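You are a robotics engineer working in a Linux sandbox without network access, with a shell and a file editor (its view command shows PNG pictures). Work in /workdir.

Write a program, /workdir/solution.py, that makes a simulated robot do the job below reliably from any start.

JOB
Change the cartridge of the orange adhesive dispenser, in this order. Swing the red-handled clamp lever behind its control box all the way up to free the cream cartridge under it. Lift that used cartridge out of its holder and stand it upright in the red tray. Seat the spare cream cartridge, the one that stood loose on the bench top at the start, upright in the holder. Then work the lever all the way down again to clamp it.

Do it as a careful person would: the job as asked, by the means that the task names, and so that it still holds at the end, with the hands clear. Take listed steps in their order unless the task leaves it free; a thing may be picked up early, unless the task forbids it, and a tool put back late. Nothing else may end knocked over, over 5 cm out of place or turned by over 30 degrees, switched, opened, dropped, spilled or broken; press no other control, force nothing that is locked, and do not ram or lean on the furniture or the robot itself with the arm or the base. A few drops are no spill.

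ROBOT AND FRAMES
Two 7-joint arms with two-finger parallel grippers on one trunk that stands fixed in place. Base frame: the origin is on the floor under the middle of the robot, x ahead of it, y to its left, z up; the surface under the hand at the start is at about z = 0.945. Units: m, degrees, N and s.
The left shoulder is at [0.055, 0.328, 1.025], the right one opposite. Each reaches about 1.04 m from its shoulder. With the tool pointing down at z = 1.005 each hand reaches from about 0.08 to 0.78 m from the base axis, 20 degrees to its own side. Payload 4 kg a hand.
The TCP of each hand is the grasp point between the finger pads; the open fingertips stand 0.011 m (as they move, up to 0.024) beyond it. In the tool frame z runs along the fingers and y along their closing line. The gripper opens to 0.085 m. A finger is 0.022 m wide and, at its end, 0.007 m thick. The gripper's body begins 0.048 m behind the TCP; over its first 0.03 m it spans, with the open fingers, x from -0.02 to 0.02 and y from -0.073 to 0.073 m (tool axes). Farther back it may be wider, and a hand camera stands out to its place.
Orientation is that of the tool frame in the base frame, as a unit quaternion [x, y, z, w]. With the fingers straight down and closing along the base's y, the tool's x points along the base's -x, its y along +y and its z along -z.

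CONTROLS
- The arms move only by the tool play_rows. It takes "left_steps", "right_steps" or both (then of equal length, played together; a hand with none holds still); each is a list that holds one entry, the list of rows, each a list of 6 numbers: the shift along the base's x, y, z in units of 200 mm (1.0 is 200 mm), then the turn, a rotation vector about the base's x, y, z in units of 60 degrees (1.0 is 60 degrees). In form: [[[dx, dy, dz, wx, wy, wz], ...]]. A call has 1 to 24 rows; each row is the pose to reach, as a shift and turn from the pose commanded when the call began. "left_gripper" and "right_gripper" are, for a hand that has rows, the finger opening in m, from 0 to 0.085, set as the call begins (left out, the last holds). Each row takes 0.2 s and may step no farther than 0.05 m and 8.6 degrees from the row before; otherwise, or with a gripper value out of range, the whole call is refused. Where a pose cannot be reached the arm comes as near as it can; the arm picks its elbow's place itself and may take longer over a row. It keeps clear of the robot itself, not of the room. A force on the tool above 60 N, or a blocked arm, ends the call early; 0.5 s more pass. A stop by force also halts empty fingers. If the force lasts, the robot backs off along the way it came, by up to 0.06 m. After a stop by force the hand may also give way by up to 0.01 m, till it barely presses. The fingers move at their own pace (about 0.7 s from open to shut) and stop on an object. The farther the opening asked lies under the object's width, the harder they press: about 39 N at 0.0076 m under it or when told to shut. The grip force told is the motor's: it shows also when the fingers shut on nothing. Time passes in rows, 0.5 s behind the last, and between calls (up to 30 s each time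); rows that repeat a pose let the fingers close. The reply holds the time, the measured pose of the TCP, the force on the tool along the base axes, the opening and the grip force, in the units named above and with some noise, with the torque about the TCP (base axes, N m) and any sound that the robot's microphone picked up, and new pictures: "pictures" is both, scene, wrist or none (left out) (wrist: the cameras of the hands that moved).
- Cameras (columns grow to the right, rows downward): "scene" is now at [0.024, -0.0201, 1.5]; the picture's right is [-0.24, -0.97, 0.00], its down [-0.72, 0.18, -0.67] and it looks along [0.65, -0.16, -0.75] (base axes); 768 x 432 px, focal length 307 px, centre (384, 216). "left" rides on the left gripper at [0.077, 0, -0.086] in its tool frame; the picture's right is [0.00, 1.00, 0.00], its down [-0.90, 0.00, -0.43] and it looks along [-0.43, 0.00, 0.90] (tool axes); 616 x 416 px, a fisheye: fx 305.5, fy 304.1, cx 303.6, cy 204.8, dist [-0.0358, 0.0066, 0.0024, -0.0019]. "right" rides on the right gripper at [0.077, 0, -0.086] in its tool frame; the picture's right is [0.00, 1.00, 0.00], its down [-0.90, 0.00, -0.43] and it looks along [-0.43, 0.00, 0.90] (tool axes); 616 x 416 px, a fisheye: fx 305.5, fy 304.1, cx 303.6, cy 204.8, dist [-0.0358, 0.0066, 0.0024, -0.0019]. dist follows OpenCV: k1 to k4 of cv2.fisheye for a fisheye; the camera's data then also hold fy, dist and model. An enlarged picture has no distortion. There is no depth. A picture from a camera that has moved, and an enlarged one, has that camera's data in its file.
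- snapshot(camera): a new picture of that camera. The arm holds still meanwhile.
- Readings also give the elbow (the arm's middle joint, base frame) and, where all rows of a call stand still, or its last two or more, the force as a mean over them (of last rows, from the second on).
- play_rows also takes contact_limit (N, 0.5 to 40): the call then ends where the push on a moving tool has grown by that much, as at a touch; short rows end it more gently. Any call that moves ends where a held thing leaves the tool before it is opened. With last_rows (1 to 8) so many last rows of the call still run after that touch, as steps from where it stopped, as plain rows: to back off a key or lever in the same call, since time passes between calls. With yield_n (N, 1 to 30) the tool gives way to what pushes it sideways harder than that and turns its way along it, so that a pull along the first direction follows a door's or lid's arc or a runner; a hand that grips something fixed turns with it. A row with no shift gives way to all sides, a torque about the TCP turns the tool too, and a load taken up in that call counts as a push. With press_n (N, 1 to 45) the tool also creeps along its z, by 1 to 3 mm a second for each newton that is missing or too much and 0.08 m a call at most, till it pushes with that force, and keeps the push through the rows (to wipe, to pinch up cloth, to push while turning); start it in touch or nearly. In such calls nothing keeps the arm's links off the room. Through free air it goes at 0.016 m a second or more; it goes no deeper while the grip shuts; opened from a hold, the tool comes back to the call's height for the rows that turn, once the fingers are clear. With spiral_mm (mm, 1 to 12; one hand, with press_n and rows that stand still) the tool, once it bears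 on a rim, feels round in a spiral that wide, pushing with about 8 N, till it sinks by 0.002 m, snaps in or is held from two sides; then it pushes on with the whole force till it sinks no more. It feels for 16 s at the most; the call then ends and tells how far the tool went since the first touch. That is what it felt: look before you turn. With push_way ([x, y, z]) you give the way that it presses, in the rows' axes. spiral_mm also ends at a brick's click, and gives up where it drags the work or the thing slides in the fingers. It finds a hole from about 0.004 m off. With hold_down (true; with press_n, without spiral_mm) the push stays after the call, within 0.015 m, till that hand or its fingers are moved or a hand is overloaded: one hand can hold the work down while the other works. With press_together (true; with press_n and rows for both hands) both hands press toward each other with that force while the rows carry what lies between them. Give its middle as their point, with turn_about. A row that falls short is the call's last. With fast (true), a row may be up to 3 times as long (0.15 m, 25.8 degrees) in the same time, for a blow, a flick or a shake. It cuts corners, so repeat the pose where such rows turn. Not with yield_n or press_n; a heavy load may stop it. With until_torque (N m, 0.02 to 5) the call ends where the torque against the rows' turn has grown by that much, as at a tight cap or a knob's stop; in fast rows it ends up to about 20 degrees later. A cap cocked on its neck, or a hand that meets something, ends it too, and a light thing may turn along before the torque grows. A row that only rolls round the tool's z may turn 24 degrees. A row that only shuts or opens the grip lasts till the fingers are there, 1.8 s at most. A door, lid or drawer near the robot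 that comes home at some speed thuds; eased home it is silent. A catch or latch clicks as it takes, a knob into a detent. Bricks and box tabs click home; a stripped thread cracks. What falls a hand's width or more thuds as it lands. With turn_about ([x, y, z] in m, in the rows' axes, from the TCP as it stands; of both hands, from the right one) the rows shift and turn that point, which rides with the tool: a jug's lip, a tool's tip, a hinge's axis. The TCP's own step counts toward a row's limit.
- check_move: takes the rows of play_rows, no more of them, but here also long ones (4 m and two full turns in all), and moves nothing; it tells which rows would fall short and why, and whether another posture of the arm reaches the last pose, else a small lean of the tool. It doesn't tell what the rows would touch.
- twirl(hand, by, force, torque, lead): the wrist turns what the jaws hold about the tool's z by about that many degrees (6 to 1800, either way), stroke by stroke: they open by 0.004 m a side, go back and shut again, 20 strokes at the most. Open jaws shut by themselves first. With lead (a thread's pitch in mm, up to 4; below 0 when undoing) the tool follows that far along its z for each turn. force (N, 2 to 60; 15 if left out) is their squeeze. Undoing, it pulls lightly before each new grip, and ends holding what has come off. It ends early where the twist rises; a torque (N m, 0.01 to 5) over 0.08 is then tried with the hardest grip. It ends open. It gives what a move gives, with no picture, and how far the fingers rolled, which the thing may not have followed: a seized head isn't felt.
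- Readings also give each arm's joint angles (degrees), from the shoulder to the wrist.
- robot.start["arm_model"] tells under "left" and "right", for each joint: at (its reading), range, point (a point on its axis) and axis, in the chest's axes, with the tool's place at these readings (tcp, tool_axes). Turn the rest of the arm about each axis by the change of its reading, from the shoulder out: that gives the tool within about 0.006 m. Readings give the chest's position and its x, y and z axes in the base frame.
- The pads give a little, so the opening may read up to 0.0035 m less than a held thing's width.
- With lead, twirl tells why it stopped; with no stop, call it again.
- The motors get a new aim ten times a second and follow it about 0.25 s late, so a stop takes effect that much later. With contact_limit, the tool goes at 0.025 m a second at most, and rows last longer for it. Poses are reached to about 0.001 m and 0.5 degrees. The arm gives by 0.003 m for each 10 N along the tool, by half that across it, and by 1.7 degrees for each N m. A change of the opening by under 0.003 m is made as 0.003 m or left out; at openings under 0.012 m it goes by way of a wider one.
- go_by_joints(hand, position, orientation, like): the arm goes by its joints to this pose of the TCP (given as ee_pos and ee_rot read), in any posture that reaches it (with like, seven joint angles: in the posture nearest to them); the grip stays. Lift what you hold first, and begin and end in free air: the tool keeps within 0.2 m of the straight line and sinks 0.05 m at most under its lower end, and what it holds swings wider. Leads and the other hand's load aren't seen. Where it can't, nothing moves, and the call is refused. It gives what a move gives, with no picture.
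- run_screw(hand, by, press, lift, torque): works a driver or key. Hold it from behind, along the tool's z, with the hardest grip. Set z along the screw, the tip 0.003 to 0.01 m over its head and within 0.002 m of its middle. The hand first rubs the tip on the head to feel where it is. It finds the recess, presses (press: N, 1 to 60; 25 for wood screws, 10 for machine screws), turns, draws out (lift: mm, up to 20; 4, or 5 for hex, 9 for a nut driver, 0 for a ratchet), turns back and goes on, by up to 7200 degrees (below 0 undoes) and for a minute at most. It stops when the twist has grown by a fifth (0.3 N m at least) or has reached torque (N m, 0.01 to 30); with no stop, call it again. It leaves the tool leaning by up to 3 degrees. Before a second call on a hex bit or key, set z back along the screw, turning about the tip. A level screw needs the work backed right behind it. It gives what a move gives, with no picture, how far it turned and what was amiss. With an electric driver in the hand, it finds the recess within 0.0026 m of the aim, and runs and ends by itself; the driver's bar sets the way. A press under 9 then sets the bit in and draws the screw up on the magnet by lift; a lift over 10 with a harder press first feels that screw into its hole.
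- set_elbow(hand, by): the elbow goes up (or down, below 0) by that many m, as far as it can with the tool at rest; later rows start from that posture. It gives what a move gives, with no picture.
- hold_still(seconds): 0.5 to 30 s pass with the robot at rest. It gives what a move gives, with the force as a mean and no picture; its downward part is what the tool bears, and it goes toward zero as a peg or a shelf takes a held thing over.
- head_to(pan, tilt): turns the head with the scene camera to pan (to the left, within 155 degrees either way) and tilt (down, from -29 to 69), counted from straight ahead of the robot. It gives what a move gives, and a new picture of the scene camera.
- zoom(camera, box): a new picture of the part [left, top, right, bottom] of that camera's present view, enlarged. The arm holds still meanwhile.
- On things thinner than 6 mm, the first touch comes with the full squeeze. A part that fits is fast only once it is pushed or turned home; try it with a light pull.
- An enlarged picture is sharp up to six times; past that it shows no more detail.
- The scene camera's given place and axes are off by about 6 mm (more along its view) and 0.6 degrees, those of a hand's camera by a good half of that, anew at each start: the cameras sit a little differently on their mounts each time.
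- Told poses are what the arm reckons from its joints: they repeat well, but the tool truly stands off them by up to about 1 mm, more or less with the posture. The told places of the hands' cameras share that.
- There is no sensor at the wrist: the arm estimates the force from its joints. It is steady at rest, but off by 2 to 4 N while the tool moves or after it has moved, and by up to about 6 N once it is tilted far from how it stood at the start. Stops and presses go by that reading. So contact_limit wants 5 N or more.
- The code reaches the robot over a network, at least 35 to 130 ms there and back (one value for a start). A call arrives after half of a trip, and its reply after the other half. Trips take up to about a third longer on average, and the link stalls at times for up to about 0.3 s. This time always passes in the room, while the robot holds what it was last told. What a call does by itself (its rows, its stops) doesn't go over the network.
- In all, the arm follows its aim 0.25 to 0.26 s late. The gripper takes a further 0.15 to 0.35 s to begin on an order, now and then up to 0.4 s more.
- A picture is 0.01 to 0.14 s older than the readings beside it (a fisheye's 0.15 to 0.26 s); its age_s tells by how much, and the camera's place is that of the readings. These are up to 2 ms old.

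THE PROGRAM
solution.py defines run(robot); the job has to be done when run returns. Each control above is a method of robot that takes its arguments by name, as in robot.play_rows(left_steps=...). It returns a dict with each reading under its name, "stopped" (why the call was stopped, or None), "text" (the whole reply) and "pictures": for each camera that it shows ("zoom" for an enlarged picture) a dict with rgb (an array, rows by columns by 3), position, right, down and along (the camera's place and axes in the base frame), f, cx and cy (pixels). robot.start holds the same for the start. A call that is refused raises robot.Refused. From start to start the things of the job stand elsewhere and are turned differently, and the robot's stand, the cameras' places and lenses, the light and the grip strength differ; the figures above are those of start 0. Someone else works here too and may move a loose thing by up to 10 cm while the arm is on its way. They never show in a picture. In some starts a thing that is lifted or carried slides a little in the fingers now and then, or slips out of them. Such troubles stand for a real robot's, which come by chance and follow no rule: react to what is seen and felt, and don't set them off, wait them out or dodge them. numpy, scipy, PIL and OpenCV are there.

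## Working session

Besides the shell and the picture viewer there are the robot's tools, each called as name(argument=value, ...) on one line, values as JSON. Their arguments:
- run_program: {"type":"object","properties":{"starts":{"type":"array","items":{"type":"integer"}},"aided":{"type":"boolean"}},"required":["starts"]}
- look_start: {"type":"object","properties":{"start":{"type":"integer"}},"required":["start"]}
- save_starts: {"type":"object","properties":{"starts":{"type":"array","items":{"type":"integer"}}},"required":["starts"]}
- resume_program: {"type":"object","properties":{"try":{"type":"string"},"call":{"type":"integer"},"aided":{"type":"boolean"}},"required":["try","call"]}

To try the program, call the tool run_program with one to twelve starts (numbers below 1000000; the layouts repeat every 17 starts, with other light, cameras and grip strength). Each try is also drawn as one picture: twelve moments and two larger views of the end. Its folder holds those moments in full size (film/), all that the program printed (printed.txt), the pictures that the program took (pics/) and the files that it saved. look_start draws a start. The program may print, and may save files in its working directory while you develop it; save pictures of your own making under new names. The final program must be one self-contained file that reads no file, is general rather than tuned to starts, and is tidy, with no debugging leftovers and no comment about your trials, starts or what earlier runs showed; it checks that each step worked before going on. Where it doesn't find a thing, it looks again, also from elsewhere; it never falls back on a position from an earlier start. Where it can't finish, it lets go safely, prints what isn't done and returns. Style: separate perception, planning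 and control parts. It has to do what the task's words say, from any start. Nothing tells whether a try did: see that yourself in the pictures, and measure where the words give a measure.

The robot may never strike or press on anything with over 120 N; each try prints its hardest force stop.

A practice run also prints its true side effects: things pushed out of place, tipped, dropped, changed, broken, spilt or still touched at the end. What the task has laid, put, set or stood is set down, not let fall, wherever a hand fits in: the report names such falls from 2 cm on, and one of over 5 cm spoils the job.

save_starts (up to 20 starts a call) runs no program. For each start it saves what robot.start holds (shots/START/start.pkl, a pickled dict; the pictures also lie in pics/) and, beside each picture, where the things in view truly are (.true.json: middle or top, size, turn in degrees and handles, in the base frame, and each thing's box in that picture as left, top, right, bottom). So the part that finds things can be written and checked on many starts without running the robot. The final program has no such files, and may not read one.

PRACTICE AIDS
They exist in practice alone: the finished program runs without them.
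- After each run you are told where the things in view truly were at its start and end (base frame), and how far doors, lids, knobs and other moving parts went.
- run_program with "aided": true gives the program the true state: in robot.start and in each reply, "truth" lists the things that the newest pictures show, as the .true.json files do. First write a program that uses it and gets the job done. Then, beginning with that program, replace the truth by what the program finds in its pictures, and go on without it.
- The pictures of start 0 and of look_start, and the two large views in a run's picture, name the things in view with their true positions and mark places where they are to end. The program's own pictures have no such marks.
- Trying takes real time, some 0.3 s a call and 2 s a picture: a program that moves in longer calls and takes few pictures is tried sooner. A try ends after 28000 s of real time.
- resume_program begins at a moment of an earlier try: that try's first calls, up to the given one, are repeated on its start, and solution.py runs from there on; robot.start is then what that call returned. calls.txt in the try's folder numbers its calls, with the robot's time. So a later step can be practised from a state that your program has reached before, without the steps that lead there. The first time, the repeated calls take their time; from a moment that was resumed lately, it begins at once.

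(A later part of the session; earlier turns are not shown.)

```bash
cd /workdir; cat src/f_job.py; cat dev/dbg.py; cat dev/build.py; cat dev/show.sh; cat dev/tl.py
```

```text
# ======================================================================================
# The job
# ======================================================================================

STEPS = ["swing the lever up", "stand the used cartridge in the tray", "seat the spare cartridge", "clamp it"]
LEFT_PARKED = Pose([0.20, 0.58, 1.25], hand_rotation(30, 10))
RIGHT_READY = Pose([0.36, -0.22, 1.21], hand_rotation(-10, 10))
ELBOW_UP = [20, 5, 0, 85, 10, 80, 140]
SURVEY = [Pose([x, y, 1.22], hand_rotation(-5, lean)) for x, y, lean in
          [(0.40, -0.18, 22), (0.40, 0.0, 22), (0.38, 0.16, 22), (0.32, -0.05, 10), (0.40, -0.34, 22), (0.47, -0.15, 28)]]
CLOSE_LOOKS = [Pose([-0.09, 0, 0.28], hand_rotation(0, 28)), Pose([-0.06, -0.11, 0.28], hand_rotation(15, 30, -100))]
BENCH_PLACES = np.array([[-0.38, 0.20, 0], [-0.38, -0.05, 0], [-0.38, 0.40, 0], [-0.42, -0.25, 0]])
OTHER_PLACES = np.array([[-0.06, -0.10, 0], [-0.08, 0.04, 0], [0.10, -0.05, 0], [-0.15, 0.22, 0.05], [-0.2, -0.28, 0.05]])


class Job:
    """Carries out the steps; each one looks before it acts and checks its result."""

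    def __init__(self, robot):
        self.arm, self.idle_arm = Arm(robot, "right"), Arm(robot, "left")
        self.scene, self.mount = None, np.zeros(6)
        self.held, self.grip = None, None
        self.lever_raised = False

    # ---- looking and getting about

    def look(self):
        """A view from where the hand is; if it holds a cartridge, that is measured too."""
        view = View(self.arm.picture(), self.arm.pose, self.arm.opening, self.mount)
        if self.held:
            grip = find_grip(view, self.grip)
            if grip is None:
                raise Setback("the cartridge cannot be made out in the fingers")
            self.grip, self.scene.cartridges[self.held] = grip, view.tool @ grip
            view = view.behind(placed(CARTRIDGE, view.tool @ grip))
        return view.behind(self.scene.housings()) if self.scene else view

    def body(self):
        return hand_points(self.arm.opening, self.grip if self.held else None)

    def travel(self, goal, onward=()):
        """Goes to the goal if there is a clear way from which the arm also reaches the onward poses."""
        floor = self.scene.bench + (0.33 if self.scene.lost else 0.16)
        ways = routes(self.arm.pose, goal, self.body(), self.scene.obstacles(without=self.held), floor)
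        way = next((way for way in itertools.islice(ways, 3) if self.arm.reaches([*way, *onward])), None)
        if way:
            self.arm.follow(way)
        return way is not None

    def looks_at(self, targets):
        """Yields a view of each target that the hand can get a sight of."""
        lowest = self.scene.bench + (0.35 if self.scene.lost else 0.29)
        for target in targets:
            poses = viewpoints(self.scene, target, self.arm.pose, self.body(), lowest)
            if any(self.travel(pose) for pose in itertools.islice(poses, 6)):
                yield self.look()

    def line_up(self, plans, observe):
        """Brings the hand to where the best plan begins, anew until a look from there confirms that plan."""
        for attempt in range(7):
            before = self.arm.pose
            plan = next((plan for plan in itertools.islice(plans(), 10) if self.travel(plan.ready, plan[1:])), None)
            if plan is None:
                raise Failure("the hand finds no clear way to do it")
            distance, angle = before.gap(plan.ready)
            if attempt and distance < 0.015 and angle < 8:
                return plan
            observe()
        raise Setback("things keep moving")

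    # ---- finding things

    def survey(self):
        self.idle_arm.follow([self.idle_arm.pose.shifted(0.10 * Z), LEFT_PARKED])
        self.arm.follow([self.arm.pose.shifted(0.09 * Z)])
        self.arm.change_posture(RIGHT_READY, ELBOW_UP)
        views, station = [], None
        for pose in SURVEY:
            self.arm.follow([pose])
            views.append(self.look())
            station = find_station(views) if len(views) > 1 else None
            if station:
                break
        if station is None:
            raise Failure("the dispenser with its clamped cartridge was not found")
        self.scene = Scene(station)
        views = [view.behind(self.scene.housings()) for view in views]
        self.find_loose_things(list(views))
        self.measure_station(views)

    def find_loose_things(self, views):
        scene = self.scene
        for view in self.looks_at(scene.station(BENCH_PLACES)):
            views.append(view)
            scene.update_tray([view]) or scene.update_tray(views)
            for pose in scene.loose_cartridges([view], standing=True) + scene.loose_cartridges(views, standing=True):
                if pose.gap(scene.station)[0] > 0.08:
                    scene.cartridges.setdefault("spare", pose)
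            if scene.tray and "spare" in scene.cartridges:
                return
        raise Failure("the spare cartridge was not found" if scene.tray else "the tray was not found")

    def measure_station(self, views):
        """Fixes the dispenser's pose, and with it the camera's mounting, from close by."""
        scene = self.scene
        for pose in [*(scene.station @ look for look in CLOSE_LOOKS), on_handle(scene.station, 0).backed(STANDOFF)]:
            if self.travel(raised(pose, pose.p[2])):
                views.append(self.look())
                fit = fit_station(views, scene.station, self.mount)
                if fit.support < 0.5:
                    raise Failure("the dispenser does not look as expected")
                scene.station, self.mount = fit.value
                scene.cartridges["used"] = scene.station

    def search(self):
        """Looks round for both cartridges, however they lie."""
        scene = self.scene
        last = [np.array([*pose.p[:2], scene.bench + 0.03]) for pose in scene.cartridges.values()]
        centre = scene.cartridges[next(iter(scene.lost))].p
        around = sorted(scene.station(np.vstack([BENCH_PLACES, OTHER_PLACES])), key=lambda place: length(place - centre))
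        views, found = [], []
        for view in self.looks_at([*sorted(last, key=lambda place: length(place - centre)), *around]):
            views.append(view)
            scene.update_tray([view])
            if len(views) > 2:
                found = scene.loose_cartridges(views, standing=False)
                if scene.identify(found, complete=False):
                    return
        if not scene.identify(found, complete=True):
            raise Failure(f"the {' and the '.join(scene.lost)} cartridge was not found again")

    def see_cartridge(self, name, view):
        if not self.scene.update_cartridge(name, view):
            self.scene.lost.add(name)
            raise Setback(f"the {name} cartridge is not where it was")

    def see_tray(self, view):
        scene = self.scene
        for view in itertools.chain([view], self.looks_at([scene.tray.p, *scene.station(BENCH_PLACES)])):
            if scene.update_tray([view]):
                return
        raise Failure("the tray was not found again")

    # ---- the lever

    def see_lever(self):
        """Measures the lever's angle from in front of its handle, or else from further off."""
        scene = self.scene
        for angle, distance in [(scene.lever, STANDOFF), (scene.lever, 1.6 * STANDOFF), (LEVER_UP / 2, 2 * STANDOFF)]:
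            if self.travel(on_handle(scene.station, angle).backed(distance)):
                seen = lever_angle(self.look(), scene.station)
                if seen is not None:
                    scene.lever = seen
                    return
        raise Failure("the lever cannot be made out")

    def swing_lever(self, target):
        """Leads the handle between loosely shut fingers along its arc and presses it against the stop."""
        arm, scene = self.arm, self.scene
        arm.set_fingers(AROUND_HANDLE)
        self.see_lever()
        for push in (10, 20, 30, 40):
            if abs(scene.lever - target) < 2:
                return
            start, way = scene.lever, np.sign(target - scene.lever)
            at_handle = on_handle(scene.station, start)
            if not self.travel(at_handle.backed(STANDOFF), [at_handle]):
                raise Failure("the lever is out of reach")
            if arm.feel(at_handle, 12):
                arm.set_fingers(CAGING_HANDLE)
                if arm.play([on_handle(scene.station, angle) for angle in np.arange(start, target - 6 * way, 3 * way)]):
                    arm.play([on_handle(scene.station, target + way * past) for past in range(-4, 9, 2)
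                              if way * (target - start) + past > 0], contact_limit=push)
                arm.set_fingers(AROUND_HANDLE)
                scene.lever = target
            arm.follow([arm.pose.backed(STANDOFF)])
            self.see_lever()
        if abs(scene.lever - target) >= 2:
            raise Failure(f"the lever stays at {scene.lever:.0f} degrees")

    # ---- the cartridges

    def pick(self, name):
        arm, scene = self.arm, self.scene
        arm.set_fingers(AROUND_CARTRIDGE)
        plan = self.line_up(lambda: graspings(scene, name, arm.pose), lambda: self.see_cartridge(name, self.look()))
        expected = plan.work.inverse() @ scene.cartridges[name]
        grip = arm.feel(plan.work, 10) and find_grip(self.look(), expected)
        if not grip or length(grip(0.1 * Z) - expected(0.1 * Z)) > 0.008 or not arm.grasp(CARTRIDGE_WIDTH):
            arm.set_fingers(AROUND_CARTRIDGE)
            arm.follow([plan.ready])
            raise Setback(f"the fingers did not get round the {name} cartridge")
        self.held, self.grip = name, grip
        if not arm.feel(plan.work.shifted((plan.after.p - plan.work.p) * 0.7), 25):
            raise Setback(f"the {name} cartridge does not come free")
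        arm.follow([plan.after])
        self.look()

    def put(self, name):
        """Sets the held cartridge where it belongs, or on a free spot if this grip does not allow that."""
        arm, scene = self.arm, self.scene

        def plans():
            return itertools.chain(itertools.islice(placings(scene, name, self.grip, arm.pose, False), 5),
                                   placings(scene, name, self.grip, arm.pose, True))

        def observe():
            view = self.look()
            if name == "used":
                self.see_tray(view)

        for _ in range(4):
            plan = self.line_up(plans, observe)
            floor = (plan.work @ self.grip).p[2]
            arm.feel(plan.work.shifted(-0.012 * Z), 8)
            self.look()
            if scene.cartridges[name].p[2] < floor + 0.005 and scene.cartridges[name].tilt < 8:
                self.let_go()
                return self.see_cartridge(name, self.look())
            arm.follow([plan.ready])
        raise Setback(f"the {name} cartridge does not go down into its place")

    def let_go(self):
        name, self.held = self.held, None
        self.scene.cartridges[name] = upright_if_nearly(self.arm.pose @ self.grip)
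        self.arm.set_fingers(AROUND_CARTRIDGE)
        self.arm.follow([self.arm.pose.backed(STANDOFF)])

    def free_hand(self):
        """After a setback: lowers what the hand still holds till it rests, lets go, and forgets where it is."""
        arm, scene, name = self.arm, self.scene, self.held
        if name is None:
            return
        try:
            if arm.loaded:
                any(self.travel(plan.ready) for plan in itertools.islice(placings(scene, name, self.grip, arm.pose, True), 5))
                arm.feel(Pose([*arm.pose.p[:2], scene.bench + 0.02], arm.pose.R), 8)
        except Setback as setback:
            print(f"Setback: {setback}.")
        scene.lost.add(name)
        self.let_go()

    def change_cartridges(self):
        scene = self.scene
        for _ in range(14):
            try:
                if scene.lost:
                    self.search()
                name = next((name for name in ("used", "spare") if not scene.in_place(name)), None)
                if name is None:
                    return
                self.pick(name)
                self.put(name)
            except Setback as setback:
                print(f"Setback: {setback}.")
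                self.free_hand()
        raise Failure("too many setbacks")

    def check_tray(self):
        """Looks whether the used cartridge still stands in the tray."""
        scene = self.scene
        for view in self.looks_at([scene.tray.p + offset * Y for offset in (-0.06, 0.06)]):
            if scene.update_tray([view]) and scene.update_cartridge("used", view):
                return
        scene.lost.add("used")

    # ---- the whole

    def work(self):
        self.survey()
        self.swing_lever(LEVER_UP)
        self.lever_raised = True
        self.change_cartridges()
        self.swing_lever(0)
        self.check_tray()
        self.change_cartridges()

    def withdraw(self):
        """Leaves the hand empty and clear of the work."""
        if self.scene:
            self.free_hand()
            self.travel(RIGHT_READY) or self.arm.follow([self.arm.pose.backed(STANDOFF)])

    def undone(self):
        scene = self.scene
        if scene is None or scene.tray is None:
            return STEPS
        done = [self.lever_raised, scene.in_place("used"), scene.in_place("spare"),
                scene.in_place("spare") and abs(scene.lever) < 2]
        return [step for step, finished in zip(STEPS, done) if not finished]


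def run(robot):
    job = Job(robot)
    for part in (job.work, job.withdraw):
        try:
            part()
        except (Failure, Setback, robot.Refused) as problem:
            print(f"Stopped: {problem}.")
    print(f"Not done: {'; '.join(job.undone())}." if job.undone() else "The cartridge is changed and clamped.")


# ---- dev harness
import io,builtins,pickle,time,traceback,os
np.set_printoptions(precision=4,suppress=True,linewidth=170)
_OUT=io.StringIO(); _LOG=[]
def dbg(*a): builtins.print(*a,file=_OUT)
def print(*a): builtins.print(*a); dbg('>>>',*a)
def _ps(p): return '%s a%s'%(p.p.round(4),attitude(p).round(0))
class _Spy:
    def __init__(s,r): s.r=r; s.start=r.start; s.Refused=r.Refused; s.truth=None
    def __getattr__(s,k):
        def f(**kw):
            rep=getattr(s.r,k)(**kw)
            if k=='snapshot': s.truth=rep.get('truth')
            elif k=='check_move':
                if 'every row' not in rep['text']: dbg('   check:',rep['text'][:200])
            elif k!='hold_still':
                dbg('   %s t%.1f n%s %s p%s F%s w%s/%s q%s %s %s'%(k[:4],rep['time_s'],len(kw.get('right_steps',[[]])[0]),{a:b for a,b in kw.items() if a in('contact_limit','right_gripper')} or '',rep['right_ee_pos'],rep['right_ft_force'],rep['right_grip_width'],rep['right_finger_force'],np.round(rep['right_joint angles']).astype(int).tolist(),rep['stopped'] or '',rep.get('sound') or ''))
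            return rep
        return f
def _trace(name):
    f=getattr(Job,name)
    def g(self,*a,**k):
        dbg(name,*[x for x in a if isinstance(x,(str,int,float))]); return f(self,*a,**k)
    setattr(Job,name,g)
for _n in 'find_loose_things measure_station search swing_lever pick put let_go free_hand check_tray withdraw'.split(): _trace(_n)
_look=Job.look
def _look2(self):
    pic=self.arm.picture; 
    def p():
        d=pic(); e=dict(d); e['png']=cv2.imencode('.png',e.pop('rgb'))[1]; sc=self.scene
        _LOG.append(dict(tag=str(len(_LOG)),pic=e,truth=self.arm.robot.truth,p=self.arm.pose.p,R=self.arm.pose.R,w=self.arm.opening,mount=self.mount.copy(),held=self.held,grip=self.grip and (self.grip.p,self.grip.R),
            scene=sc and dict(station=(sc.station.p,sc.station.R),lever=sc.lever,tray=sc.tray and (sc.tray.p,sc.tray.R),cartridges={k:(v.p,v.R) for k,v in sc.cartridges.items()},lost=set(sc.lost))))
        return d
    self.arm.picture=p
    try: v=_look(self)
    finally: del self.arm.picture
    sc=self.scene; tr=self.arm.robot.truth or []
    dbg('  look',len(_LOG)-1,_ps(v.tool),'| held' if self.held else '',*([self.grip.p.round(4),'tilt %.1f'%(v.tool@self.grip).tilt] if self.held else []),'| T',[(t['centre'],t['tilt']) for t in tr if 'cartridge' in t['name']] if tr else '')
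    return v
Job.look=_look2
def _traces(name):
    f=getattr(Scene,name)
    def g(self,*a,**k):
        t=time.process_time(); r=f(self,*a,**k)
        dbg('  ',name,r if not isinstance(r,list) else [(p(.0725*Z).round(3),round(p.tilt)) for p in r],'%.1fs'%(time.process_time()-t),'' if isinstance(r,list) else (self.tray and self.tray.p.round(3)) if 'tray' in name else {k:(v(.0725*Z).round(4).tolist(),round(v.tilt),round(v.yaw)) for k,v in self.cartridges.items()}); return r
    setattr(Scene,name,g)
for _n in 'update_tray loose_cartridges update_cartridge identify'.split(): _traces(_n)
_la=lever_angle
def lever_angle(*a):
    r=_la(*a); dbg('   lever',r); return r
_run=run
def run(robot):
    try: _run(_Spy(robot))
    except Exception: traceback.print_exc(file=_OUT); builtins.print(traceback.format_exc()[-600:])
    finally: pickle.dump(_LOG,open('log.pkl','wb')); open('out.txt','w').write(_OUT.getvalue())
import glob,sys
src=''.join(open(f).read() for f in sorted(glob.glob('/workdir/src/[a-y]_*.py'))).rstrip()+'\n'
open('/workdir/dev/sol.py','w').write(src)
if len(sys.argv)>1:
    extra=''.join(open('/workdir/dev/'+a).read() for a in sys.argv[1:] if a!='final')
    open('/workdir/solution.py','w').write(src+extra)
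#!/bin/bash
# show.sh run [from-pattern] [lines]
f=/workdir/runs/$1/out.txt
if [ -n "$2" ]; then n=$(grep -n -m1 -E "$2" $f | cut -d: -f1); n=$((n>${4:-4}?n-${4:-4}:1)); else n=1; fi
tail -n +$n $f | head -n ${3:-60} | sed 's/, /,/g; s/  */ /g; s/array//g; s/ q\[[^]]*\]//; s/stopped in row/stop/; s/(right hand): the force on the tool changed.*//' | cut -c1-230
from sol import *
from data import *
from draw import save
import pickle,time,sys
np.set_printoptions(precision=4,suppress=True,linewidth=170)
D2,M=pickle.load(open('/workdir/dev/dims.pkl','rb'))
def V(e,m=np.zeros(6)): return View(e['pic'],Pose(e['p'],e['R']),e['w'],m)
def tstation(L):
    lev=[t for t in get(L,'station_b')['truth'] if 'lever' in t['name']][0]; return Pose(np.array(lev['pivot'])+[-0.075,0,-0.175])
def draw(view,parts,k=1,crop=None,mask=True):
    h,w=view.rgb.shape[:2]; crop=crop or (0,0,w,h)
    rgb=view.rgb.copy()
    if mask:
        m=cv2.resize(np.isfinite(view.depth).astype(np.uint8),(w,h),interpolation=cv2.INTER_NEAREST)>0; rgb[m]=rgb[m]*0.75+[0,0,60]
    im=cv2.resize(rgb.astype(np.uint8)[crop[1]:crop[3],crop[0]:crop[2]],None,fx=k,fy=k,interpolation=cv2.INTER_CUBIC)
    for _,uv,n,o in visible_edges(view,parts):
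        for p,oo in zip(uv,o): cv2.circle(im,tuple(np.round(((p-crop[:2]+0.5)*k-0.5)*8).astype(int).tolist()),6,(255,255,0) if oo else (0,0,255),-1,cv2.LINE_AA,3)
    return im
RUNS=sorted(d.split('/')[-2] for d in glob.glob('/workdir/runs/00[45]*/log.pkl'))
```

```bash
cd /workdir/dev; ./show.sh 008_start14 "" 200 | cut -c1-170; cat ../runs/008_start14/printed.txt
```

```text
 play t3.2 n0 p[0.3736,-0.3353,1.1291] F[-0.2,-0.1,0.4] w0.0853/0.0 
 play t4.3 n3 p[0.3737,-0.3356,1.2192] F[-1.3,0.1,-0.6] w0.0853/0.0 
 go_b t8.5 n0 p[0.3597,-0.2199,1.2094] F[-1.3,-0.3,0.5] w0.0853/0.1 
 play t9.7 n3 p[0.4001,-0.1792,1.2206] F[-0.7,1.1,0.7] w0.0853/0.1 
 look 0 [ 0.4001 -0.1796 1.221 ] a[ -2. -22. -5.] | T [([0.71,-0.07,0.953],0),([0.383,-0.164,0.932],0)]
 play t12.7 n6 p[0.3997,0.0001,1.2196] F[-0.1,-0.4,1.8] w0.0853/0.1 
 look 1 [ 0.3996 -0.0007 1.2198] a[ -2. -22. -5.] | T [([0.71,-0.07,0.953],0),([0.383,-0.164,0.932],0)]
find_loose_things
 play t16.4 n6 p[0.323,0.1255,1.2069] F[-0.5,0.5,1.1] w0.0853/0.1 
 look 2 [0.3226 0.1254 1.2074] a[ 1. -0. 20.] | T [([0.71,-0.07,0.953],0),([0.383,-0.164,0.932],0)]
 update_tray True 0.1s [0.3 0.006 0.862]
 loose_cartridges [(([ 0.385,-0.164, 0.934]),0)] 0.1s 
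 loose_cartridges [(([ 0.386,-0.165, 0.933]),0)] 0.2s 
measure_station
 play t21.1 n11 p[0.6231,-0.0721,1.1594] F[-0.5,-0.4,1.8] w0.0853/0.0 
 play t21.9 n1 p[0.6231,-0.0719,1.1621] F[-1.1,-0.6,1.4] w0.0853/0.1 
 look 3 [ 0.6231 -0.0718 1.1621] a[ -0. -28. -1.] | T [([0.71,-0.07,0.953],0),([0.383,-0.164,0.932],0)]
 play t27.0 n15 p[0.6515,-0.1819,1.1618] F[0.1,0.5,1.4] w0.0853/0.1 
 look 4 [ 0.6517 -0.1816 1.1615] a[ 7. -29. -85.] | T [([0.71,-0.07,0.953],0),([0.383,-0.164,0.932],0)]
 play t30.0 n3 p[0.5969,-0.1225,1.1177] F[0.7,-0.3,2.7] w0.0853/0.0 
 look 5 [ 0.5969 -0.122 1.1172] a[ -0. -42. -90.] | T [([0.71,-0.07,0.953],0),([0.383,-0.164,0.932],0)]
swing_lever 100
 play t33.6 n2 {'right_gripper': 0.045} p[0.5969,-0.122,1.1173] F[0.5,-0.2,2.5] w0.0454/0.1 
 play t34.5 n1 p[0.5937,-0.1194,1.1144] F[0.3,-0.7,2.6] w0.0454/0.0 
 look 6 [ 0.5937 -0.1196 1.1141] a[ 0. -42. -90.] | T [([0.71,-0.07,0.953],0),([0.383,-0.164,0.932],0)]
 lever -0.08679443928542283
 play t36.6 n1 p[0.5938,-0.1195,1.1142] F[0.6,-0.6,2.0] w0.0454/0.0 
 play t40.4 n16 {'contact_limit': 12} p[0.6446,-0.1207,1.0571] F[-1.0,0.3,3.0] w0.0454/0.1 
 play t41.9 n2 {'right_gripper': 0.023} p[0.6443,-0.1205,1.0573] F[-0.9,0.1,2.3] w0.023/0.1 
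 play t46.5 n20 p[0.7061,-0.1195,1.1734] F[-1.0,-0.8,2.4] w0.023/0.9 
 play t49.6 n12 p[0.7882,-0.1205,1.1943] F[0.1,-0.3,3.3] w0.023/0.0 
 play t51.7 n7 {'contact_limit': 10} p[0.8122,-0.1195,1.19] F[-2.5,-0.7,-1.0] w0.0238/1.5 stop 7 
 play t53.0 n2 {'right_gripper': 0.045} p[0.8125,-0.1203,1.1919] F[-0.8,-0.8,1.7] w0.0446/0.1 
 play t54.4 n3 p[0.7579,-0.1203,1.2435] F[-0.8,0.1,2.7] w0.0446/0.2 
 play t55.2 n1 p[0.7507,-0.1201,1.2448] F[-0.5,-0.6,2.6] w0.0446/0.1 
 look 7 [ 0.7507 -0.1202 1.2449] a[ -0. -46. -90.] | T [([0.71,-0.07,0.952],0),([0.383,-0.164,0.932],0)]
 lever 100.24897066971997
pick used
 play t57.8 n2 {'right_gripper': 0.08} p[0.7507,-0.1203,1.2449] F[-0.2,0.1,2.4] w0.0806/0.1 
 play t62.9 n20 p[0.6292,-0.0969,1.2148] F[0.1,-0.5,1.7] w0.0806/0.0 
 play t64.5 n5 p[0.6849,-0.0706,1.0603] F[0.5,0.3,1.4] w0.0806/0.1 
 look 8 [ 0.6846 -0.0707 1.0597] a[ -0. -20. -0.] | T [([0.71,-0.07,0.952],0),([0.383,-0.164,0.932],0)]
 update_cartridge True 0.1s {'used': ([0.7102,-0.0701,0.9515],0,0),'spare': ([0.3853,-0.1639,0.9337],0,35)}
 play t66.8 n1 p[0.6853,-0.0695,1.0608] F[0.9,0.8,0.7] w0.0806/0.1 
 play t70.5 n16 {'contact_limit': 10} p[0.7095,-0.0701,0.9896] F[0.1,-0.3,1.4] w0.0806/0.1 
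 look 9 [ 0.7096 -0.0703 0.9896] a[ 0. -20. -0.] | T [([0.71,-0.07,0.952],0),([0.383,-0.164,0.932],0)]
 play t73.8 n2 {'right_gripper': 0.0} p[0.7095,-0.0701,0.9897] F[0.3,-0.6,1.4] w0.0562/35.0 
 play t77.4 n9 {'contact_limit': 25} p[0.7108,-0.0704,1.0315] F[0.3,-0.3,-3.2] w0.0562/34.3 
 play t78.3 n1 p[0.7102,-0.07,1.0496] F[-1.0,-0.2,-1.7] w0.0562/34.3 
 look 10 [ 0.71 -0.0699 1.0497] a[ 0. -20. -0.] | held [ 0.0377 -0.0004 0.1045] tilt 0.2 | T [([0.71,-0.07,1.012],0),([0.383,-0.164,0.932],0)]
put used
 play t84.8 n20 p[0.2993,0.0055,1.1259] F[-0.1,-0.1,-2.0] w0.0562/35.0 
 play t85.9 n3 p[0.3,0.0065,1.0366] F[-1.4,0.1,-2.1] w0.0562/34.7 
 look 11 [0.3 0.0062 1.0373] a[ 4. -20. 11.] | held [ 0.0376 -0.0005 0.1047] tilt 0.4 | T [([0.301,0.007,1.0],0),([0.383,-0.164,0.932],0)]
 update_tray True 0.1s [0.297 0.006 0.859]
 play t88.2 n1 p[0.297,0.0051,1.0332] F[-0.9,-0.2,-2.1] w0.0562/34.4 
 play t91.7 n15 {'contact_limit': 8} p[0.2965,0.0061,0.9737] F[-0.9,-0.8,-1.0] w0.0562/34.5 stop 15 
 look 12 [0.2964 0.0062 0.9737] a[ 4. -20. 11.] | held [ 0.0373 -0.0003 0.1044] tilt 0.2 | T [([0.297,0.006,0.937],0),([0.383,-0.164,0.932],0)]
let_go
 play t94.3 n2 {'right_gripper': 0.08} p[0.2964,0.0062,0.9738] F[-0.6,-0.4,1.1] w0.0803/0.0 
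 play t95.6 n3 p[0.2712,0.0011,1.045] F[0.0,0.6,2.2] w0.0803/0.0 
 look 13 [0.2715 0.001 1.0446] a[ 4. -20. 11.] | T [([0.297,0.007,0.936],0),([0.383,-0.164,0.932],0)]
 update_cartridge True 0.1s {'used': ([0.2971,0.0066,0.9352],0,11),'spare': ([0.3853,-0.1639,0.9337],0,35)}
pick spare
 play t97.8 n2 {'right_gripper': 0.08} p[0.2715,0.001,1.0447] F[-0.2,0.6,2.2] w0.0803/0.1 
 play t101.0 n10 p[0.3647,-0.1791,1.0418] F[0.4,0.9,-0.1] w0.0803/0.0 
 look 14 [ 0.3646 -0.1788 1.042 ] a[ 12. -16. 35.] | T [([0.297,0.007,0.936],0),([0.383,-0.164,0.932],0)]
 update_cartridge True 0.1s {'used': ([0.2971,0.0066,0.9352],0,11),'spare': ([0.3827,-0.164,0.9313],0,36)}
 play t103.4 n1 p[0.362,-0.1796,1.0401] F[0.1,1.2,0.1] w0.0803/0.1 
 play t107.0 n15 {'contact_limit': 10} p[0.3826,-0.1639,0.9699] F[-0.3,0.3,0.9] w0.0803/0.0 
 look 15 [ 0.3825 -0.1638 0.9698] a[ 12. -16. 36.] | T [([0.297,0.007,0.936],0),([0.383,-0.164,0.932],0)]
 play t110.3 n2 {'right_gripper': 0.0} p[0.3825,-0.1641,0.9698] F[-1.0,0.7,1.2] w0.0562/34.9 
 play t113.8 n9 {'contact_limit': 25} p[0.3833,-0.1634,1.0124] F[-0.7,0.2,-3.8] w0.0562/34.9 
 play t114.6 n1 p[0.382,-0.1647,1.0292] F[-0.3,-0.4,-4.6] w0.0562/34.4 
 look 16 [ 0.3815 -0.1638 1.0295] a[ 12. -16. 36.] | held [0.0376 0. 0.1048] tilt 0.1 | T [([0.297,0.007,0.936],0),([0.382,-0.164,0.992],0)]
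put spare
 check: right hand would fall short: row 4,5,6,7 (row 4: joint 1 at its end (1 is at the shoulder); short by 0.058 m and 7.0 degrees; another posture of the arm reaches t
 check: right hand would fall short: row 4,5,6,7,8 (row 4: joint 1 at its end (1 is at the shoulder); short by 0.055 m and 7.0 degrees; another posture of the arm reaches
 check: right hand would fall short: row 4,5,6,7,8 (row 4: joint 1 at its end (1 is at the shoulder); short by 0.053 m and 7.0 degrees; another posture of the arm reaches
 play t118.9 n7 p[0.3902,-0.14,1.0299] F[-0.3,-1.9,-2.7] w0.0562/34.6 
 look 17 [ 0.3898 -0.1397 1.03 ] a[ -0. -20. -0.] | held [0.038 0.0001 0.1047] tilt 0.2 | T [([0.297,0.007,0.936],0),([0.39,-0.14,0.993],0)]
 play t125.7 n20 p[0.7031,-0.0733,1.0771] F[-0.8,-1.7,-2.1] w0.0562/34.6 
 play t126.6 n1 p[0.7088,-0.0704,1.05] F[-0.8,0.1,-3.0] w0.0562/35.1 
 look 18 [ 0.7088 -0.0705 1.0501] a[ -0. -20. -0.] | held [ 0.038 -0. 0.1046] tilt 0.1 | T [([0.297,0.007,0.936],0),([0.709,-0.07,1.012],0)]
 play t128.7 n1 p[0.7101,-0.0702,1.0497] F[-0.8,0.1,-2.4] w0.0562/34.5 
 play t132.4 n15 {'contact_limit': 8} p[0.7105,-0.07,0.9901] F[-0.2,0.0,0.4] w0.0562/34.7 stop 15 
 look 19 [ 0.7098 -0.07 0.9903] a[ -0. -20. -0.] | held [0.0414 0.0007 0.104 ] tilt 1.7 | T [([0.297,0.007,0.936],0),([0.71,-0.07,0.953],0)]
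let_go
 play t135.1 n2 {'right_gripper': 0.08} p[0.7098,-0.07,0.9904] F[0.2,-0.4,2.7] w0.0803/0.1 
 play t136.3 n3 p[0.6838,-0.0693,1.0608] F[-0.2,0.2,-0.1] w0.0803/0.1 
 look 20 [ 0.6841 -0.0694 1.0605] a[ -0. -20. -0.] | T [([0.297,0.007,0.936],0),([0.71,-0.07,0.952],0)]
 update_cartridge True 0.1s {'used': ([0.2971,0.0066,0.9352],0,11),'spare': ([0.7103,-0.0701,0.9512],0,0)}
swing_lever 0
 play t139.1 n2 {'right_gripper': 0.045} p[0.6841,-0.0695,1.0605] F[-0.3,0.1,0.4] w0.0457/0.0 
 play t144.0 n20 p[0.7266,-0.1174,1.2447] F[1.3,0.7,2.6] w0.0457/0.0 
 play t145.4 n4 p[0.7516,-0.1196,1.2447] F[-0.2,-0.7,2.2] w0.0457/0.1 
 look 21 [ 0.7514 -0.1196 1.2451] a[ -0. -46. -90.] | T [([0.297,0.007,0.936],0),([0.71,-0.07,0.952],0)]
 lever 100.25667487337316
 play t147.5 n1 p[0.7514,-0.1196,1.245] F[-0.2,-0.9,2.2] w0.0457/0.2 
 play t151.2 n16 {'contact_limit': 12} p[0.805,-0.1207,1.1925] F[-0.6,-0.1,3.3] w0.0457/0.1 
 play t152.6 n2 {'right_gripper': 0.023} p[0.805,-0.1207,1.1924] F[-0.8,0.0,3.5] w0.0238/0.1 
 play t157.2 n20 p[0.681,-0.1198,1.1517] F[0.1,0.4,1.1] w0.0238/0.7 
 play t160.2 n12 p[0.6455,-0.1198,1.0757] F[-2.7,0.5,0.1] w0.0241/1.3 
 play t162.4 n7 {'contact_limit': 10} p[0.6487,-0.1206,1.0507] F[-0.4,0.0,2.0] w0.0238/0.1 stop 7 
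 play t164.2 n2 {'right_gripper': 0.045} p[0.6486,-0.1206,1.0507] F[-0.9,0.2,1.6] w0.0457/0.1 
 play t165.4 n3 p[0.597,-0.1201,1.1055] F[0.0,-0.9,2.0] w0.0457/0.1 
 play t166.2 n1 p[0.5935,-0.1207,1.1142] F[-0.1,-0.5,2.0] w0.0457/0.1 
 look 22 [ 0.5937 -0.1207 1.114 ] a[ -0. -42. -90.] | T [([0.297,0.007,0.936],0),([0.71,-0.07,0.952],0)]
 lever -0.2986540684928243
check_tray
 play t172.1 n20 p[0.2842,-0.0579,1.1834] F[-1.0,0.1,1.2] w0.0457/0.0 
 look 23 [ 0.2842 -0.0577 1.1833] a[ 0. 0. 16.] | T [([0.297,0.007,0.936],0),([0.71,-0.07,0.952],0)]
 update_tray True 0.0s [0.297 0.005 0.859]
 update_cartridge True 0.1s {'used': ([0.2967,0.0061,0.9357],0,11),'spare': ([0.7103,-0.0701,0.9512],0,0)}
withdraw
free_hand
 play t175.3 n6 p[0.3603,-0.2201,1.21] F[-0.7,-0.7,0.7] w0.0457/0.0 
>>> The cartridge is changed and clamped.
The cartridge is changed and clamped.
```

```bash
cd /workdir/dev; ./show.sh 008_start8 "^put" 28 | cut -c1-200; ls ../runs/008_start8
```

```text
 play t86.2 n2 {'right_gripper': 0.0} p[0.6602,-0.0703,0.9903] F[1.6,1.8,0.4] w0.056/43.7 
 play t89.7 n9 {'contact_limit': 25} p[0.6607,-0.0694,1.0314] F[-0.3,-0.1,-5.8] w0.056/43.8 
 play t90.7 n1 p[0.6596,-0.071,1.0493] F[1.2,1.0,-5.7] w0.056/43.0 
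 look 10 [ 0.6597 -0.0707 1.0498] a[ -0. -20. -0.] | held [0.0373 0.0002 0.1048] tilt 0.4 | T [([0.66,-0.071,1.012],0),([0.22,-0.107,0.932],0)]
put used
 play t97.9 n20 p[0.3281,0.1924,1.2457] F[-1.2,0.6,-5.6] w0.056/43.4 
 play t100.0 n7 p[0.3717,0.3136,1.0376] F[0.7,1.5,-4.1] w0.056/43.2 
 look 11 [0.3721 0.3135 1.0371] a[ 8. -18. 25.] | held [0.0376 0.0006 0.1047] tilt 0.4 | T [([0.372,0.313,0.999],0),([0.22,-0.107,0.932],0)]
 update_tray True 0.1s [0.372 0.312 0.859]
 play t102.2 n1 p[0.3725,0.3119,1.0346] F[-0.9,2.4,-3.6] w0.056/43.3 
 play t105.8 n15 {'contact_limit': 8} p[0.3729,0.3121,0.9743] F[0.7,0.6,-4.0] w0.056/43.0 stop 15 
 look 12 [0.3728 0.3121 0.9743] a[ 8. -18. 24.] | held [0.0377 0.0007 0.1045] tilt 0.4 | T [([0.373,0.312,0.937],0),([0.22,-0.107,0.932],0)]
let_go
 play t108.6 n2 {'right_gripper': 0.08} p[0.3728,0.3116,0.9743] F[1.0,1.8,-1.5] w0.0804/0.0 
 play t109.7 n3 p[0.3492,0.3014,1.0442] F[2.8,0.7,-0.9] w0.0804/0.0 
 look 13 [0.3492 0.3015 1.0449] a[ 8. -18. 24.] | T [([0.372,0.311,0.936],0),([0.22,-0.107,0.932],0)]
 update_cartridge True 0.1s {'used': ([0.3724,0.3112,0.9355],0,24),'spare': ([0.2239,-0.1047,0.9346],0,-4)}
pick spare
 play t111.9 n2 {'right_gripper': 0.08} p[0.3492,0.3015,1.045] F[2.4,0.3,-0.3] w0.0804/0.2 
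 play t116.5 n17 p[0.1985,-0.1037,1.0433] F[-1.6,0.9,-0.2] w0.0804/0.0 
 look 14 [ 0.1985 -0.1032 1.0438] a[ -1. -20. -4.] | T [([0.372,0.311,0.936],0),([0.22,-0.107,0.932],0)]
 update_cartridge True 0.1s {'used': ([0.3724,0.3112,0.9355],0,24),'spare': ([0.2198,-0.1066,0.9315],0,-4)}
 play t118.9 n1 p[0.1948,-0.105,1.04] F[0.2,0.9,0.7] w0.0804/0.0 
 play t122.5 n15 {'contact_limit': 10} p[0.2193,-0.1062,0.9702] F[-1.1,1.6,-0.4] w0.0804/0.1 
 look 15 [ 0.2193 -0.1062 0.9703] a[ -1. -20. -4.] | T [([0.372,0.311,0.936],0),([0.22,-0.107,0.932],0)]
 play t125.2 n2 {'right_gripper': 0.0} p[0.2192,-0.1063,0.9704] F[-1.5,1.8,0.4] w0.056/43.2 
 play t128.7 n9 {'contact_limit': 25} p[0.2201,-0.1071,1.0117] F[-0.6,0.0,-4.3] w0.056/43.5 
 play t129.5 n1 p[0.2196,-0.106,1.03] F[-0.7,1.5,-6.7] w0.056/43.5 
calls.txt
film
film.png
log.pkl
out.txt
pics
printed.txt
solution.py
```

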